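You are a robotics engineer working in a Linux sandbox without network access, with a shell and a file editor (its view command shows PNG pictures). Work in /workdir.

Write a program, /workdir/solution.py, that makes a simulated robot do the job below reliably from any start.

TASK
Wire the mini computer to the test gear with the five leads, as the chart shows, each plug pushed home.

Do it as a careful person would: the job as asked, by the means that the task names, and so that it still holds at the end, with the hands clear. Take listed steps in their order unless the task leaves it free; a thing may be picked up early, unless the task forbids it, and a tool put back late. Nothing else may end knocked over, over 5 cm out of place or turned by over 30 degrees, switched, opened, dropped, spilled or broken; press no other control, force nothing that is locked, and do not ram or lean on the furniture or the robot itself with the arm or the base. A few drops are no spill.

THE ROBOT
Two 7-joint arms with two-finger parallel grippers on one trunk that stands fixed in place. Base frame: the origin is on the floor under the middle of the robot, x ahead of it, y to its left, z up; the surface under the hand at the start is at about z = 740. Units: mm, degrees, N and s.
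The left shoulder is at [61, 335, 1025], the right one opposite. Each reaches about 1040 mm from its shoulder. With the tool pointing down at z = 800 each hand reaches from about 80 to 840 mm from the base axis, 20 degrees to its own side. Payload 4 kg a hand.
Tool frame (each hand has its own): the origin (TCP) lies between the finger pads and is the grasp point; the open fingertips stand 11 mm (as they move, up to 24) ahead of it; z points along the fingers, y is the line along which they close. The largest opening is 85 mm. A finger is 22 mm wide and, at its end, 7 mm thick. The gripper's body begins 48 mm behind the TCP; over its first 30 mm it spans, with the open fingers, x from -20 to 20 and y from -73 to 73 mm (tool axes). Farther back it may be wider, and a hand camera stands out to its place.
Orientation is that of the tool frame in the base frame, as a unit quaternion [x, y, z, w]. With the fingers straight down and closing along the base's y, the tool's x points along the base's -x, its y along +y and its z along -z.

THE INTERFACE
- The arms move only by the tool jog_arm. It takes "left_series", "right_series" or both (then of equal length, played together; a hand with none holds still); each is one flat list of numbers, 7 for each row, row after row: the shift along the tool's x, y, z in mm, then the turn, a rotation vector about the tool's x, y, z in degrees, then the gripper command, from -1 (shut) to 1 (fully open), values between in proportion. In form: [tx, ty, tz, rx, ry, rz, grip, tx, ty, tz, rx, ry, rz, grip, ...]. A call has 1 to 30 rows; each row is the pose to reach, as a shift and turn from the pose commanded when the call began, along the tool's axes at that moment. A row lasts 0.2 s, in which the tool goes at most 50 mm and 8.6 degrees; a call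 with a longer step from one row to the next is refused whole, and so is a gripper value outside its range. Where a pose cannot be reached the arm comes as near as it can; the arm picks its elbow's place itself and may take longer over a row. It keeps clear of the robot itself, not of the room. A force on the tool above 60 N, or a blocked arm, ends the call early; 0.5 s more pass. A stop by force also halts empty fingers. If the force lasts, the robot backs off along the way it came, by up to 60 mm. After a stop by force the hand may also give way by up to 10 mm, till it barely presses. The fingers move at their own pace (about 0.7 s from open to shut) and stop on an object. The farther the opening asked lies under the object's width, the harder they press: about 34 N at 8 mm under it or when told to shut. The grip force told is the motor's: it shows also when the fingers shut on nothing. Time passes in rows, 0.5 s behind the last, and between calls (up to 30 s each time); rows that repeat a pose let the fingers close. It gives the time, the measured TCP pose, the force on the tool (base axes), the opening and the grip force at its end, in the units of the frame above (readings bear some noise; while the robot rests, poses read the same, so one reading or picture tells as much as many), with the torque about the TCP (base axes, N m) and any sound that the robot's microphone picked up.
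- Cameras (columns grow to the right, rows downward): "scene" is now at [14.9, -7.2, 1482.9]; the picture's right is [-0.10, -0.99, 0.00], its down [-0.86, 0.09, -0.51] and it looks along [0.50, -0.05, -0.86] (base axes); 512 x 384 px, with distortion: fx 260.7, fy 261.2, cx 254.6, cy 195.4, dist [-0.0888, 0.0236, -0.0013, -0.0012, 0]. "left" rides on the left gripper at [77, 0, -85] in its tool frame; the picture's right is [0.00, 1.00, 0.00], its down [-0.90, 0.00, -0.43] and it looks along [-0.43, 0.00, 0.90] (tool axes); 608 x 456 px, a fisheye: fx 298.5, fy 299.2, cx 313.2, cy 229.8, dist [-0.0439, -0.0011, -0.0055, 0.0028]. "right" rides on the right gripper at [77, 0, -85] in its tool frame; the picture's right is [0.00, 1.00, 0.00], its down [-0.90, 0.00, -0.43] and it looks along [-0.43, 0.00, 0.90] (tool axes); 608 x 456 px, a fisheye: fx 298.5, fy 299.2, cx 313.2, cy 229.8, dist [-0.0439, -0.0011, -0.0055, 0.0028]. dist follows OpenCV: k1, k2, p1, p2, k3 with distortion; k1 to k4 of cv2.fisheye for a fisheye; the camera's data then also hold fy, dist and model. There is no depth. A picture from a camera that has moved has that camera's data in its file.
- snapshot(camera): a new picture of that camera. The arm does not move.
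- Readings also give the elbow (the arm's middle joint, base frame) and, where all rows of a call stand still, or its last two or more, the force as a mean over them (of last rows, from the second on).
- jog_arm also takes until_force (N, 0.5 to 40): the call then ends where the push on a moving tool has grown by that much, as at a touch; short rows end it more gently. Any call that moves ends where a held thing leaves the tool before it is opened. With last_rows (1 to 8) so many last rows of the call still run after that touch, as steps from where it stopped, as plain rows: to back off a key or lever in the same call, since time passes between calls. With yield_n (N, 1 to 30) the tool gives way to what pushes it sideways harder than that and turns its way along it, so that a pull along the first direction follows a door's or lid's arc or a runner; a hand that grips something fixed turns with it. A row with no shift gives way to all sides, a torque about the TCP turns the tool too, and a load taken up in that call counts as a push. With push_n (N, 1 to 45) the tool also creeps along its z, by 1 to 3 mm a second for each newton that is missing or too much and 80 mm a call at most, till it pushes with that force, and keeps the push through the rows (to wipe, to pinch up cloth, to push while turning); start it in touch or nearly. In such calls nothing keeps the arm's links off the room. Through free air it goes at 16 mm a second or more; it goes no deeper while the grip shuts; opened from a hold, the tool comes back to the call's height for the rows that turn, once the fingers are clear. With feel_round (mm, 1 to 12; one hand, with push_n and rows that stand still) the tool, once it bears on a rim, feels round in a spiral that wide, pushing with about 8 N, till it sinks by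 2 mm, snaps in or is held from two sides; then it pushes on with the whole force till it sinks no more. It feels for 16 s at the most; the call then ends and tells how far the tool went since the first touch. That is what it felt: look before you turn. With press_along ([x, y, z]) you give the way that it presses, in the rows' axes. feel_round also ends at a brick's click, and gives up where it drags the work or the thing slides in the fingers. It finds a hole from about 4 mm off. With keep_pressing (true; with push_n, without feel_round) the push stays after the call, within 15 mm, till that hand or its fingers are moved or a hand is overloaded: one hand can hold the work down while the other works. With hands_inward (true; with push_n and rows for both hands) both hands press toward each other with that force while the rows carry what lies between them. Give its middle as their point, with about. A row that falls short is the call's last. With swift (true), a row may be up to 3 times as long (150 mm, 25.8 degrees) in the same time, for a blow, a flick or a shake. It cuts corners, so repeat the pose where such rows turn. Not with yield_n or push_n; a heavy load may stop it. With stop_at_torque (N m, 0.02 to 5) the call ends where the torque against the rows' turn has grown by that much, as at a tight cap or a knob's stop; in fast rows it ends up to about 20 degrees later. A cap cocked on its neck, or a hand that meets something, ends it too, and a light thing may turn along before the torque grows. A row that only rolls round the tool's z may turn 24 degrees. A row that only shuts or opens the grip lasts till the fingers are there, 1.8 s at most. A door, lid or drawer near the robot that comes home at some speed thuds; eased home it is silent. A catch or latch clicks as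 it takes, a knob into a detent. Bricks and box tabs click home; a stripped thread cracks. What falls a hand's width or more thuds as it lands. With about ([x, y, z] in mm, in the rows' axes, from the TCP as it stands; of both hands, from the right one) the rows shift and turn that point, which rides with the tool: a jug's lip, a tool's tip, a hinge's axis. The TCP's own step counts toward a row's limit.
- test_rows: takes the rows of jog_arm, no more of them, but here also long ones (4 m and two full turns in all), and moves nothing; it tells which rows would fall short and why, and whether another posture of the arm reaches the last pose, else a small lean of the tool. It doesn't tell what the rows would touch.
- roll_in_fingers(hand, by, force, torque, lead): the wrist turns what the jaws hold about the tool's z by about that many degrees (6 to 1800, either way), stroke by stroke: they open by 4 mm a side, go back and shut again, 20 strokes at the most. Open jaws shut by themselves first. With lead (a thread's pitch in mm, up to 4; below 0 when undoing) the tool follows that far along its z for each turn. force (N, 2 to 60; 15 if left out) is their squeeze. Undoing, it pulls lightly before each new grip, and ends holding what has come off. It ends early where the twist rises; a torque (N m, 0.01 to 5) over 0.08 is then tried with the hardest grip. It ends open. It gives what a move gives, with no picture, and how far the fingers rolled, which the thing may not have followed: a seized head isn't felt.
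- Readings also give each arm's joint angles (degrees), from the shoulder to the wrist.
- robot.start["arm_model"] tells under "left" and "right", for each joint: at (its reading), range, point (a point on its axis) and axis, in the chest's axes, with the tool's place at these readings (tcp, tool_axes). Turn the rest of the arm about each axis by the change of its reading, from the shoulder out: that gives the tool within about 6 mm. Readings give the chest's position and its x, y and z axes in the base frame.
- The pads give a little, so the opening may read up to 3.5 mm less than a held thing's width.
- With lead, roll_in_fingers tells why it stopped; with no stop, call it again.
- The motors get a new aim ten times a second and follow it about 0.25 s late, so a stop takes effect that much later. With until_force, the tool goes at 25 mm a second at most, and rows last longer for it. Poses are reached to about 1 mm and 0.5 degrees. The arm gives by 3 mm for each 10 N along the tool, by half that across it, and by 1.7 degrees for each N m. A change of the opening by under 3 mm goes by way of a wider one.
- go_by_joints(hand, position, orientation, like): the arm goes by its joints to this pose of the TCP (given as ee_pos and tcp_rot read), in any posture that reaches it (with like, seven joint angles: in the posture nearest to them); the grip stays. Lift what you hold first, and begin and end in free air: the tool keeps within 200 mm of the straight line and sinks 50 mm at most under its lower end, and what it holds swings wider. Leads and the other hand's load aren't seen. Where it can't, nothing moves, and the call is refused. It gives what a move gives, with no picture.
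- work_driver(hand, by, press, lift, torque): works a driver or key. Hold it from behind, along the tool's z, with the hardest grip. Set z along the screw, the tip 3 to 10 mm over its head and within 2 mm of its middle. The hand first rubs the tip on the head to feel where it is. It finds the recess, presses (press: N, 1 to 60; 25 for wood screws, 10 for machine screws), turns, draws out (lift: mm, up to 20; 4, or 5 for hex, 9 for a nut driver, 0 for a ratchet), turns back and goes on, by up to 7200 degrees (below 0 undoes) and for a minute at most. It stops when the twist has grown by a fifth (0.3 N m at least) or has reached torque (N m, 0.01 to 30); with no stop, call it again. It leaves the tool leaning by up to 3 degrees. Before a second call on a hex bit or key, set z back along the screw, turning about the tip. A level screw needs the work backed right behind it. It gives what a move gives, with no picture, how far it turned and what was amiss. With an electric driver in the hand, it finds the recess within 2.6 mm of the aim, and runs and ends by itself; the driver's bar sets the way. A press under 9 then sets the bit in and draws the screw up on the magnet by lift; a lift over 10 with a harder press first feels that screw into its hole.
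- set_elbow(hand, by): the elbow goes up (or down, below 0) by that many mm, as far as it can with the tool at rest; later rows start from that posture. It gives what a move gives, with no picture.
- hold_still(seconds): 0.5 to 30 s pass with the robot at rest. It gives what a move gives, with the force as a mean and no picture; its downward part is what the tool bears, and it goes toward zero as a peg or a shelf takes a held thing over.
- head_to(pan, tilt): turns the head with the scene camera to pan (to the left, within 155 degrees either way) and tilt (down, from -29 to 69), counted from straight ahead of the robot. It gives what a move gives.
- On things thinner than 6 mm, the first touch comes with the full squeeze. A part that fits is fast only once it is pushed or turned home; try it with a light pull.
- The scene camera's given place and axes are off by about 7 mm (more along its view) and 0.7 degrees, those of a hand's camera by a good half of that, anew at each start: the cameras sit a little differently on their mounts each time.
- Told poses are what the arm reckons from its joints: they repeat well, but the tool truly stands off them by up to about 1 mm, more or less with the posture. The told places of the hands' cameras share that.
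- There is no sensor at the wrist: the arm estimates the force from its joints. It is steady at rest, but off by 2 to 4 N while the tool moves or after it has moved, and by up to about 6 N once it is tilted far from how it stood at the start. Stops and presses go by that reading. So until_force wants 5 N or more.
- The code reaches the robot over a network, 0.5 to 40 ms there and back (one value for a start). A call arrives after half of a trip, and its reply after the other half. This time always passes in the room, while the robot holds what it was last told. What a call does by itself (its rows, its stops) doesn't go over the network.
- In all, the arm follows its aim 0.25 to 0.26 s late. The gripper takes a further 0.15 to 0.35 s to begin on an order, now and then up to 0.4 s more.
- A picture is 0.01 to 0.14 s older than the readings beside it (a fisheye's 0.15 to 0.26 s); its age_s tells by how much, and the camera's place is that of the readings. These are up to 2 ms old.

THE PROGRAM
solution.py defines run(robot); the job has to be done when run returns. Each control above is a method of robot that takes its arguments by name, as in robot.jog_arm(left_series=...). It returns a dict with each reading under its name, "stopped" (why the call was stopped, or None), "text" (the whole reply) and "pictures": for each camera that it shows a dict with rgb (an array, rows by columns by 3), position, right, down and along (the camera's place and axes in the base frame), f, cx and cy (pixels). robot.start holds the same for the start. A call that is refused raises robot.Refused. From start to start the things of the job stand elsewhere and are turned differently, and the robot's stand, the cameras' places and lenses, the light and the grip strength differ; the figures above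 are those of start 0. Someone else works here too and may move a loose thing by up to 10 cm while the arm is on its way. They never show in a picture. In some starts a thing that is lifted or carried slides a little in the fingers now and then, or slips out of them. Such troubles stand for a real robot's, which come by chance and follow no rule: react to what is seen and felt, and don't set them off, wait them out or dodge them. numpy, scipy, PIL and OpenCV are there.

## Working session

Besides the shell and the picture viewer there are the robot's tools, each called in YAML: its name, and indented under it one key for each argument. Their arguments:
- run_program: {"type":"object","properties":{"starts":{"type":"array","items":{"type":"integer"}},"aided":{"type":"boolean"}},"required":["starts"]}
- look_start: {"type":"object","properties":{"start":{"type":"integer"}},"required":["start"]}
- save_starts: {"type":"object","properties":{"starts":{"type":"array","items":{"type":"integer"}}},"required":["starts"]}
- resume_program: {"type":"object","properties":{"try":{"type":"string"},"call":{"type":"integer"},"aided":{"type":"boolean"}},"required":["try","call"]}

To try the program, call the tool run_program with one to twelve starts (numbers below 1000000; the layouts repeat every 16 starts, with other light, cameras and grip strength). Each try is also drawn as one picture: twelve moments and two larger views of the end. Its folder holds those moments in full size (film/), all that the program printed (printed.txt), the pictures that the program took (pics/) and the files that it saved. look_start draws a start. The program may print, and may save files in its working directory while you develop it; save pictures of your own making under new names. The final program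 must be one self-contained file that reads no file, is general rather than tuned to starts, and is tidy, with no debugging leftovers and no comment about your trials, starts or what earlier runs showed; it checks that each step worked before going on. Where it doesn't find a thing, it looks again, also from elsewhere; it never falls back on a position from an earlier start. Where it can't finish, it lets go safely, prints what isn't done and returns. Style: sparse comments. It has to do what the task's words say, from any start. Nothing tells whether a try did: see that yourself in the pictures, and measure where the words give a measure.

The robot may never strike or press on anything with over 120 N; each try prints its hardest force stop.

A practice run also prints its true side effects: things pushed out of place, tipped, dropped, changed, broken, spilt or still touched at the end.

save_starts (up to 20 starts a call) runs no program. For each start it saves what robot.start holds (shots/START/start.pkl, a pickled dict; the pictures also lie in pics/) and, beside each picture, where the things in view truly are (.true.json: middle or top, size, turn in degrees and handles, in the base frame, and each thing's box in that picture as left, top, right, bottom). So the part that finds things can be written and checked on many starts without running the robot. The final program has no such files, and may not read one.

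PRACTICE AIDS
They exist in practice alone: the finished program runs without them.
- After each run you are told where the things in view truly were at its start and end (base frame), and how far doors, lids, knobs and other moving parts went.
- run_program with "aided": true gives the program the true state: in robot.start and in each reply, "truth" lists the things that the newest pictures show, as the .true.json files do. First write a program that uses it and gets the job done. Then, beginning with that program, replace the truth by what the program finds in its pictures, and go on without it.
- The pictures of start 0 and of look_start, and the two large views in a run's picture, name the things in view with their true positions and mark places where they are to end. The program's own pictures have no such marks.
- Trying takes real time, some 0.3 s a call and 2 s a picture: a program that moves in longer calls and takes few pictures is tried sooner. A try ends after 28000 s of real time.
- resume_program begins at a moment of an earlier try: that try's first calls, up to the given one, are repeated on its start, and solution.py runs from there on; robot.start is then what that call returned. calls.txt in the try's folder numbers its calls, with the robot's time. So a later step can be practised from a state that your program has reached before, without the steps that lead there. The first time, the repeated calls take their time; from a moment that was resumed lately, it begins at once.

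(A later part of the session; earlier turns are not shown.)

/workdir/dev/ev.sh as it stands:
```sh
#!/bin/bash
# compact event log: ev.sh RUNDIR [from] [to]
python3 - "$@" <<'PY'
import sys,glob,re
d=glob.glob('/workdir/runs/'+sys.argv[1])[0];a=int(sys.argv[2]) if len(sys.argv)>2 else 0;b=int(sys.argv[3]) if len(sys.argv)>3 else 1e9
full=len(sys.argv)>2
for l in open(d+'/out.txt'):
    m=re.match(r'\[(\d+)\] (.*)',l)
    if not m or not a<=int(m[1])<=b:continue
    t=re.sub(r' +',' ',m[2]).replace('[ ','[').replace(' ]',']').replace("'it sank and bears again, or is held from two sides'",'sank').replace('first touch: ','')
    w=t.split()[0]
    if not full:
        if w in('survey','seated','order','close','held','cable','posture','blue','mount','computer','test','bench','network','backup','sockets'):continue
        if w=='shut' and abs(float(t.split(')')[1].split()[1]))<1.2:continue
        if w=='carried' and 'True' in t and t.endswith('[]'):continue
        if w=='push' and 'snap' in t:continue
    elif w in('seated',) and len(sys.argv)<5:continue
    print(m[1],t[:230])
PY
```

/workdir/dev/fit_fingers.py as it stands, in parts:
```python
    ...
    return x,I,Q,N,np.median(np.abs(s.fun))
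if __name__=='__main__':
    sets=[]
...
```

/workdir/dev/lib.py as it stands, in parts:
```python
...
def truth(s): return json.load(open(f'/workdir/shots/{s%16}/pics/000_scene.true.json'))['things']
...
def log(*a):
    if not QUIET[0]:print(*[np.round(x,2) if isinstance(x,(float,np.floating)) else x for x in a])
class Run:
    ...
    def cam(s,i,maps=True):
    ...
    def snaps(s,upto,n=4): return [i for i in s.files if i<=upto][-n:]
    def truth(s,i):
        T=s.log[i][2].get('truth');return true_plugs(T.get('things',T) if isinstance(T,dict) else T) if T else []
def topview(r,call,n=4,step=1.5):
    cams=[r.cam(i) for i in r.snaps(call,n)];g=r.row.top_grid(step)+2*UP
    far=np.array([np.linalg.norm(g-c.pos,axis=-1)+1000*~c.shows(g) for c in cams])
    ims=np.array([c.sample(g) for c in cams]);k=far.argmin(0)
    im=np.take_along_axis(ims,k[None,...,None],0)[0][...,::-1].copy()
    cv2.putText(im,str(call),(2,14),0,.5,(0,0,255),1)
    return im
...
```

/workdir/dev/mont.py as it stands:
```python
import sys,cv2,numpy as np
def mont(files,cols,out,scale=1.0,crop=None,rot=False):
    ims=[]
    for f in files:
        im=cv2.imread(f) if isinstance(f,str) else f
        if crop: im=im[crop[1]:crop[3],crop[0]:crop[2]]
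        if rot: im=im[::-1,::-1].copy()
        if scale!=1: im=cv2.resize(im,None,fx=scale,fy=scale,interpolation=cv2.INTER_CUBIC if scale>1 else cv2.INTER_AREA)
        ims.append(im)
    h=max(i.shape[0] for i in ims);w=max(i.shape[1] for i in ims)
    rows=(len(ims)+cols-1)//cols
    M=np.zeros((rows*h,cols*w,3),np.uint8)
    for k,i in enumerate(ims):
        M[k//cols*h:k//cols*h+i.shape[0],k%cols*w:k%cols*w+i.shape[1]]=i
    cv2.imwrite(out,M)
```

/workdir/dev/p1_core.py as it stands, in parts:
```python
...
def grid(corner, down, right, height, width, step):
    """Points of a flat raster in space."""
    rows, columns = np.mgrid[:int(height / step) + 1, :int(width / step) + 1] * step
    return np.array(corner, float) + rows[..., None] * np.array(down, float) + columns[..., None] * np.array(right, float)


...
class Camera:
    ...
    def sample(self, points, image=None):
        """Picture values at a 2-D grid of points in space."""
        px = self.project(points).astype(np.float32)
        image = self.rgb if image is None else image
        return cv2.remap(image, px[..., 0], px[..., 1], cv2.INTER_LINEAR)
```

View /workdir/view/a.png

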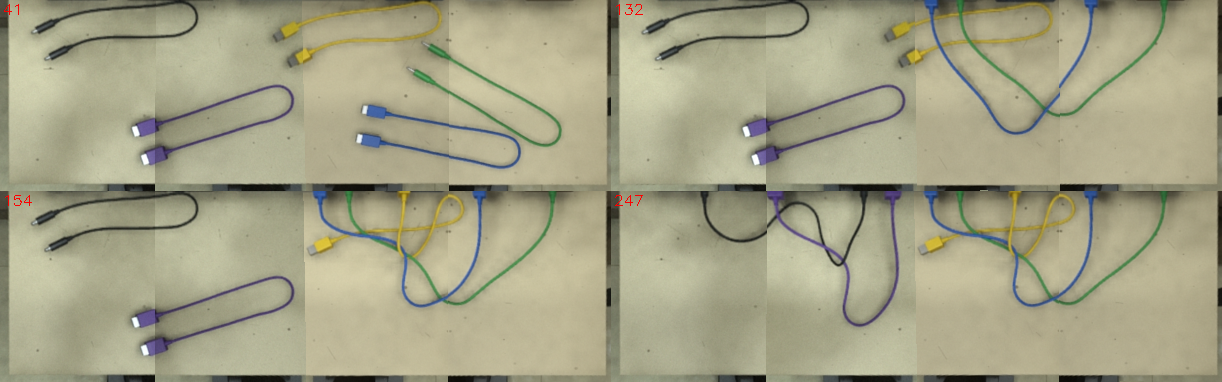

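View /workdir/view/b.png

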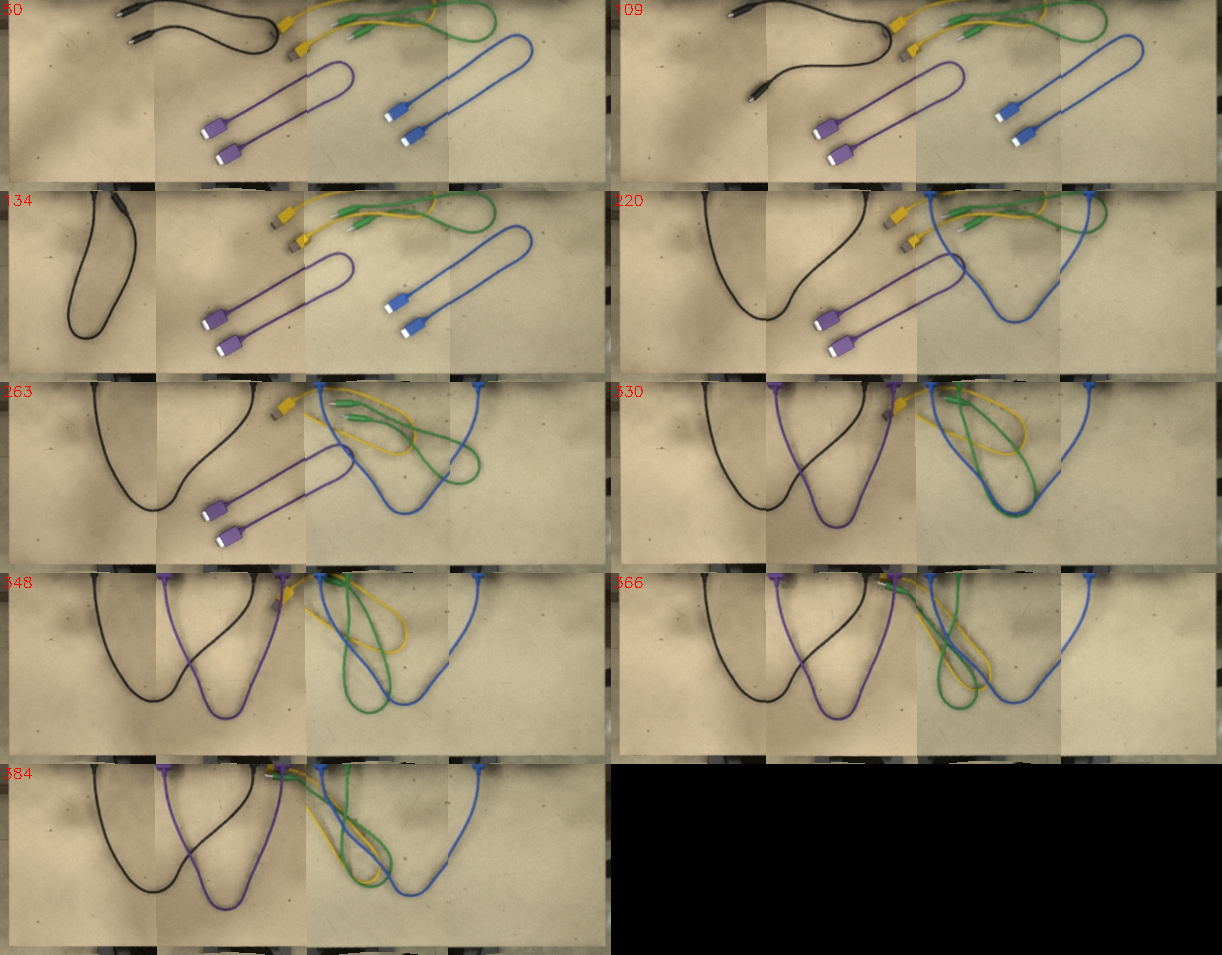

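```bash
cd /workdir/dev && cat > t32.py <<'EOF'
from lib import *
import re
def events(name):
    r=Run(name);L=[l for l in r.out.split('\n')]
    sv=[int(l[1:l.index(']')]) for l in L if '] survey t' in l]
    for a,b in zip(sv,sv[1:]):
        seg=[l for l in L if l and a<=int(l[1:l.index(']')])<b]
        act=[l for l in seg if '] PLUG' in l or '] SWING' in l]
        if act: yield r,a,b,act[0],seg
def tp(r,call,kind):
    out=[]
    for i in r.snaps(call):
        for p in r.truth(i):
            if p.kind is kind and not any(np.linalg.norm(p.p-q.p)<4 for q in out):out.append(p)
    return out
if __name__=='__main__':
  for name in sys.argv[1:]:
    for r,a,b,act,seg in events(name):
        if 'PLUG' not in act or not any('snap' in l for l in seg):continue
        so=[s for s in r.row.sockets if s.name in act][0];A=tp(r,a,so.kind);B=tp(r,b,so.kind)
        if any(p.p[2]>765 for p in A) or len(A)<2:continue
        at=np.array([float(v) for v in act.split('[')[2].split(']')[0].split()])
        A.sort(key=lambda p:np.linalg.norm(p.p-at));B=[p for p in B if p.p[2]<765]
        f=lambda p:'(%4.0f %4.0f %4.0f)'%(*(p.p-so.p)[:2],p.yaw)
        ys=[s.p[1] for s in r.row.sockets if s.kind is so.kind]
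        print(name[-1],a,'%-6s'%so.kind.name,'L' if so.p[1]==max(ys) else 'R','first',f(A[0]),'twin',f(A[1]),'->',B and f(B[0]),B and B[0].p[2])
EOF
python3 t32.py 011_start0 013_start{0,1,2,3,4,5}; python3 - <<'EOF'
import sys;sys.path.insert(0,'/workdir/dev')
from lib import *
r=Run('013_start2')
mont([topview(r,i) for i in (41,85,113,159,181,257,294,422,494,516)],2,'/workdir/view/a.png')
EOF
```

```text
0 42 sound  L first ( -59 -111   67) twin ( -18 -129   67) -> ( -27 -117   -1) 745.0
0 88 usb    R first (-188  224   86) twin (-233  228   78) -> (-232  227   84) 744.0
0 132 video  R first (-183  157   63) twin (-222  177   63) -> (-221  177   75) 745.0
0 177 power  L first ( -98   10   91) twin ( -54   11   91) -> ( -33   16   47) 746.0
0 42 sound  L first ( -59 -111   67) twin ( -18 -129   67) -> ( -27 -118   -3) 745.0
0 87 usb    R first (-189  224   86) twin (-235  228   75) -> (-234  227   84) 744.0
0 143 net    L first ( -60  113   52) twin ( -26   86   52) -> ( -43   64   52) 746.0
0 190 video  R first (-184  157   63) twin (-223  177   63) -> (-221  177   76) 745.0
0 238 power  R first ( -58  247   91) twin (-102  246   91) -> (-119  135   39) 746.0
1 41 sound  R first ( -42  110   79) twin ( -85  118   79) -> ( -86  110   78) 745.0
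1 87 usb    R first (-184  200   70) twin (-226  215   70) -> (-225  215   81) 744.0
1 132 net    L first ( -60   95   62) twin ( -21   74   62) -> ( -23   73   58) 746.0
1 219 video  R first (-172  122   73) twin (-214  135   73) -> (-214  135   73) 745.0
1 263 power  R first (-143  304   73) twin (-185  317   73) -> (-177  189   50) 746.0
2 41 usb    R first (-185  168  121) twin (-220  142  127) -> (-180   83  115) 744.0
2 85 sound  L first ( -79  -68   43) twin ( -32 -104   56) -> ( -26 -113   14) 746.0
2 159 net    L first ( -81   22   99) twin ( -34   15  104) -> ( -33   25   65) 746.0
2 330 video  R first (-188  146   74) twin (-231  158   74) -> (-230  158   77) 745.0
2 374 power  R first ( -90  196  110) twin (-131  181  111) -> (-105   78   79) 746.0
2 494 net    R first (-143  107   54) twin (-185  129   95) -> (-169  129  108) 747.0
3 41 sound  R first ( -75  168   60) twin (-113  190   60) -> (-126  160   58) 745.0
3 88 usb    R first (-166  160   79) twin (-209  169   79) -> (-209  169   79) 744.0
3 132 net    R first ( -46  167  119) twin ( -84  145  119) -> ( -79  113  115) 746.0
3 154 video  R first (-189  189  108) twin (-231  176  108) -> (-224  144   83) 745.0
3 199 power  R first ( -39  306  117) twin ( -78  287  117) -> ( -96  170  -97) 746.0
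4 109 power  L first (-140  -83  133) twin ( -19  -56  114) -> ( -23  -39   35) 746.0
4 175 usb    R first (-166  126  124) twin (-202  102  124) -> (-190   77   82) 744.0Traceback (most recent call last):
  File "/workdir/dev/t32.py", line 25, in <module>
    ys=[s.p[1] for s in r.row.sockets if s.kind is so.kind]
        ~~~^^^
TypeError: 'NoneType' object is not subscriptable
```

View /workdir/view/a.png

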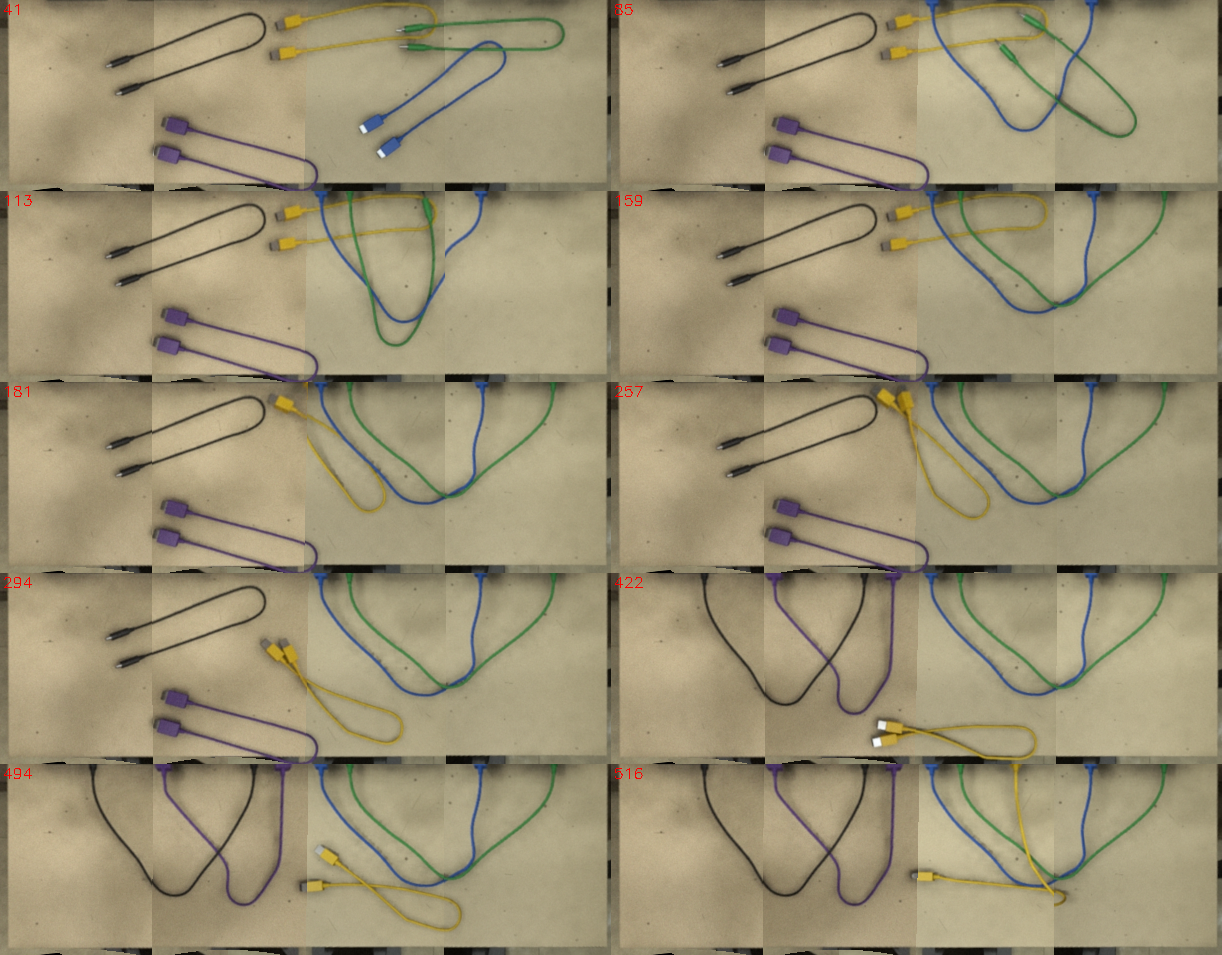

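```bash
cd /workdir/dev && ./ev.sh 013_start2 85 104; ./ev.sh 013_start4 12 50 | cut -c1-150; cat ../runs/013_start*/out.txt | grep ' held' | awk '{$1="";print}' | sed 's/  */ /g' | python3 -c "
import sys,re,numpy as np
for l in sys.stdin:
    v=[float(x) for x in re.findall(r'-?\d+\.?\d*',l)]
    if len(v)>12 and (max(abs(v[8]),abs(v[10]))>2.6 or abs(v[12]-90)>3):print(l.strip())
"; grep -h ' seated' ../runs/013_start[0135]/out.txt | awk 'NF>40' | cut -c1-260; grep -h 'shut' ../runs/013_start[01]/out.txt | cut -c1-40 | head -12
```

```text
85 survey t 150.9 power(390 300 110 0.72 [(4.5, 0)]) power(349 285 110 0.69 [(4.5, 0)]) video(292 214 75 0.70 [(4.5, 0)]) video(250 225 76 0.63 [(4.5, 0)]) net(446 43 100 0.55 [(4.5, 0)]) net(400 51 97 0.54 [(4.5, 0)]) sound(448 -151
85  order ['sound', 'net', 'video', 'power'] 3.0
85 PLUG computer SOUND right [402. -114. 745.] 42
87  close [403.1 -112.9 745.] 42.7 1.0 [(4.5, 0), (3.0, 0), (4.5, -8), (3.0, -8), (4.5, -16)] False TRUE d[-0.3 0.9 0.] 43 tilt90
91  shut (10, 0) 0 -0.1 [-3.6 -0. 23.2]
92  held [-0. -0.1 -0.6] [0.1 0.7 0.3] 0.94 w 9.9 TRUE d[-0.1 1. -0.1] 43 tilt90
93  carried True [-1.4 -1.7 0.1] []
94  held [0.9 0.1 -0.9] [0. 2.7 0.] 0.9 w 9.9 TRUE d[-0.6 1.2 -0.1] 1 tilt90
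96  push [13.7 -2.1 0.5] [0.9 -1.4 -1.5] ['[11.1, -2.6, 0.7]', sank]
99  push [12.6 -2.1 1.2] [-1.9 -2.1 -1.1] ['[9.5, -2.0, -2.7]', sank]
102  push [17.2 -2. -0.8] [-2.8 -0.3 -0.9] ['[14.4, -2.3, 2.8]', 'heard: snap', sank]
12 blue [[391, 134, 47, 46, 2101]]
16 mount left [78.1 -2.8 -74.1] 2
20 mount right [75.3 -3.3 -77.1] 2
23 computer 0.92 [480.5 -19. 778.]
23 computer POWER 0.98 [0. -1.6 -0.4] 31.2 True
23 computer VIDEO 0.95 [0. -0.8 0.] 31.2 True
23 computer NET 0.98 [0. -0.4 0.] 20.8 True
23 computer USB 0.95 [0. 0.4 0.] 21.2 True
23 computer SOUND 0.96 [0. 1.6 0.] 30.8 False
26 test screen VIDEO 0.67 [0. -2.4 2.] 31.6 True
28 bench supply MINI 0.97 [0. -1.2 1.6] 22.0 True
28 bench supply MINI 0.97 [0. -2. 1.6] 32.0 True
30 network switch TEST 0.39 [0. -0.4 0.] 25.6 True
32 network switch TEST 0.45 [0. -0.4 -0.4] 25.6 True
34 network switch TEST 0.44 [0. -1.2 0.4] 27.6 True
37 network switch TEST 0.45 [0. -2.4 0.] 22.8 True
40 backup drive USB 0.97 [0. -0.4 0.] 21.2 True
42 test speaker INPUT 0.77 [0. 0. 0.4] 29.2 True
42 sockets [[480.0, 55.2], [480.5, 18.2], [480.5, -19.4], [480.5, -56.6], [480.5, -93.4], [482.8, 292.5], [483.4, 173.6], None, [480.5, -294.4], [481.
50 survey t 83.1 power(424 219 114 0.82 [(4.5, 0)]) power(465 237 114 0.59 [(4.5, 0)]) video(290 108 119 0.74 [(4.5, 0)]) video(251 86 120 0.69 [(4.5,
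50  order ['power', 'usb', 'net', 'video', 'sound'] -1.34
50 SWING power left 32.91 [437.3 188.9 742.] 109.53 to [416.8 191.2 742.] 7 (([400.2, 219.8, 745.5]), 121)
held [1.2 0.1 0. ] [-0.1 -0.3 0.2] 0.79 w 14.7 TRUE d[ 2.8 -0.2 0.7] 54 tilt90
held [ 0.5 -0.1 -0.8] [ 0.1 5.7 -0.1] 0.73 w 14.7 TRUE d[-2.7 0.2 0.7] 0 tilt90
held [ 0.6 -0.1 -0.3] [ 0. -2.1 -0.7] 0.94 w 21.1 TRUE d[-2.8 0.6 0.5] 72 tilt90
held [ 1.8 -0.1 -1.7] [-0.1 -2. -0.3] 0.83 w 20.8 TRUE d[-3.5 0.2 0.5] 0 tilt90
held [ 0.3 -0.3 0.3] [0. 1.8 0.3] 0.64 w 10.9 TRUE d[-3.2 1.1 0.5] -179 tilt91
held [ 0.3 0.1 -1.3] [ 0.3 -0.9 0.2] 0.9 w 21.1 TRUE d[-2.1 0.6 -1.2] 1 tilt96
held [-0.9 -0.2 0.2] [-0. 0.7 0.6] 0.42 w 10.8 TRUE d[-2.7 -0.5 0.7] -74 tilt90
held [ 0.3 0. -0.5] [ 0. 1.6 -0.2] 0.84 w 9.7 TRUE d[-7.4 0.2 -0.1] -131 tilt91
held [ 0.4 -0.1 -0.6] [-0. 2.5 -0. ] 0.76 w 9.7 TRUE d[-6.7 -0.6 0.2] 179 tilt91
held [ 0.6 0.2 -0.5] [0. 2. 0.3] 0.89 w 9.9 TRUE d[-8. -0.1 0.2] -114 tilt90
held [ 0.5 0. -0.5] [0. 1.3 0.2] 0.86 w 9.9 TRUE d[-7.6 -1.2 -0.2] -178 tilt89
[48]  shut (10, 0) 0 0.1 [-4.2  0.  22.8
[70]  shut (10, 0) 0 0.1 [-4.1  0.  22.8
[93]  shut (10, 0) 0 -0.2 [-3.4  0.  23.
[116]  shut (10, 0) 0 -0.2 [-3.8  0.  22
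[150]  shut (10, 0) 8 -0.3 [-5.2  0.  21
[174]  shut (19, 0) 0 -0.3 [-5.5  0.  23
[199]  shut (10, 0) 0 -0.4 [-1.3 -0.  22
[222]  shut (15, 0) 0 -0.4 [-1.5 -0.  22
[245]  shut (4, -7) 0 -0.2 [-2.9 -0.  22
[267]  shut (10, 0) 0 -0.2 [-2.9  0.  22
[48]  shut (10, -13) 0 -0.4 [-4.5  0.  2
[71]  shut (10, 0) 0 -0.1 [-3.5  0.  23.
```

```bash
cd /workdir/dev && python3 - <<'EOF'
from lib import *
for s in (0,1,4):
    r=Run('013_start%d'%s)
    for i in range(0,12):
        n,kw,q=r.log[i]
        if 'left_ee_pos' in q:
            h='left' if 'left_series' in kw or kw.get('hand')=='left' else 'right'
            print(s,i,n,q['time_s'],h,q[h+'_ee_pos'],q[h+'_joint angles'])
r=Run('013_start4');ims=[]
for i in (30,32,34,37):
    c=r.cam(i);ims.append(c.sample(r.row.at(grid([0,-120,70],[0,0,-1],[0,-1,0],60,100,.33)))[...,::-1].copy())
mont(ims,4,'/workdir/view/a.png')
EOF
```

```text
0 0 start 0.0 right [470.0, -273.5, 1012.6] [-37.5, 34.3, -74.2, 92.1, 33.5, 79.5, 139.5]
0 1 jog_arm 3.4 left [400.4, 430.7, 1100.0] [-74.0, 19.6, -78.2, 88.9, 19.0, 87.0, 175.6]
0 2 jog_arm 6.1 right [400.3, -429.2, 1100.3] [-74.5, 30.3, -93.6, 88.9, 30.3, 92.7, 161.9]
0 3 jog_arm 7.4 left [400.3, 428.3, 1080.2] [-111.2, 30.4, -120.5, 113.2, 34.0, 60.4, 161.4]
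0 4 go_by_joints 9.6 left [400.0, 429.6, 1079.6] [-86.0, 52.1, -129.7, 113.1, 56.5, 85.6, 134.1]
0 5 jog_arm 11.6 right [400.3, -431.0, 1079.7] [-103.2, 37.4, -121.8, 113.1, 42.4, 66.6, 152.1]
0 6 go_by_joints 27.2 right [400.5, -430.0, 1079.6] [-41.4, -9.7, -12.8, 113.9, -16.8, 54.5, -144.1]
0 7 jog_arm 28.6 right [379.5, -400.0, 1120.2] [-35.4, 2.5, -24.0, 90.6, 1.1, 87.0, -169.0]
0 8 jog_arm 30.6 right [449.9, -520.4, 1119.9] [-39.0, -5.6, 8.6, 115.1, -44.9, 46.7, -107.4]
0 9 go_by_joints 33.0 right [450.1, -520.0, 1120.4] [-2.2, -8.9, 39.8, 116.0, -36.5, 41.9, -115.0]
0 10 jog_arm 38.0 right [420.8, -329.8, 1099.4] [-110.5, -28.7, -71.0, 96.8, -33.8, 85.5, -139.8]
0 11 go_by_joints 48.5 right [420.2, -330.1, 1099.7] [-54.5, 49.3, -121.1, 97.1, -127.9, -103.0, -59.9]
1 0 start 0.0 right [452.7, -80.3, 1096.0] [22.3, 22.0, -15.9, 70.7, 5.9, 88.0, 142.7]
1 1 jog_arm 1.8 left [399.4, 430.6, 1100.0] [34.2, 7.4, 59.2, 91.9, -6.5, 84.4, -154.5]
1 2 jog_arm 6.9 right [400.8, -428.9, 1099.8] [-73.4, 19.5, -77.9, 88.9, 19.1, 87.0, 175.2]
1 3 jog_arm 8.4 left [400.9, 429.9, 1080.3] [32.7, -17.0, 43.4, 115.6, 8.3, 52.2, -171.7]
1 4 go_by_joints 24.4 left [400.5, 429.7, 1079.9] [-85.6, 52.4, -129.8, 113.2, 56.9, 86.0, 133.3]
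1 5 jog_arm 26.5 right [399.4, -430.7, 1080.3] [-111.2, 31.1, -120.2, 113.0, 34.0, 60.7, 161.8]
1 6 go_by_joints 42.6 right [400.0, -429.7, 1079.9] [-43.7, -9.8, -14.5, 114.0, -17.6, 54.7, -143.4]
1 7 jog_arm 44.1 right [380.4, -400.1, 1119.9] [-37.5, 3.0, -26.3, 90.3, 1.2, 87.1, -168.9]
1 8 jog_arm 46.1 right [449.5, -520.5, 1120.5] [-40.2, -5.8, 7.3, 115.0, -44.5, 46.7, -107.6]
1 9 go_by_joints 48.6 right [449.8, -519.9, 1119.8] [-1.6, -9.0, 40.4, 116.1, -36.3, 41.8, -115.2]
1 10 jog_arm 53.7 right [420.6, -331.0, 1099.7] [-110.5, -28.9, -70.7, 96.9, -33.9, 85.5, -139.4]
1 11 go_by_joints 64.2 right [420.6, -329.9, 1099.9] [-54.8, 48.9, -120.6, 96.9, -128.2, -102.5, -59.2]
4 0 start 0.0 right [522.6, -376.7, 1035.7] [29.7, 29.2, 58.5, 82.0, -24.9, 82.5, -151.3]
4 1 jog_arm 4.9 left [399.6, 428.8, 1100.0] [-73.8, 19.3, -78.2, 89.1, 18.9, 86.9, 175.3]
4 2 jog_arm 6.6 right [399.7, -430.1, 1100.4] [40.1, 8.8, 67.1, 91.9, -8.2, 84.8, -152.3]
4 3 jog_arm 8.7 left [400.9, 431.2, 1079.5] [-111.0, 30.7, -119.8, 112.9, 33.9, 60.4, 162.0]
4 4 go_by_joints 10.8 left [400.3, 430.0, 1079.7] [-86.0, 52.2, -129.6, 113.1, 56.6, 85.5, 134.1]
4 5 jog_arm 12.1 right [400.4, -430.1, 1079.9] [37.4, -18.3, 46.0, 115.5, 11.3, 53.0, -175.1]
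4 6 go_by_joints 16.2 right [400.3, -429.7, 1080.3] [-38.2, -9.9, -10.0, 114.3, -16.4, 54.1, -145.1]
4 7 jog_arm 17.5 right [379.5, -399.3, 1120.1] [-32.2, 2.6, -21.0, 90.5, 1.3, 87.2, -168.9]
4 8 jog_arm 19.4 right [450.6, -520.9, 1118.5] [-43.7, -5.3, 4.4, 115.0, -45.6, 47.1, -106.9]
4 9 go_by_joints 21.9 right [449.6, -519.9, 1120.3] [-2.9, -8.9, 39.2, 115.9, -36.3, 42.1, -115.4]
4 10 jog_arm 26.8 right [419.9, -330.2, 1099.3] [-109.6, -28.9, -70.1, 97.3, -33.8, 85.0, -139.4]
4 11 go_by_joints 37.0 right [420.2, -329.7, 1100.1] [-54.4, 49.2, -121.0, 96.9, -127.9, -103.1, -59.5]
```

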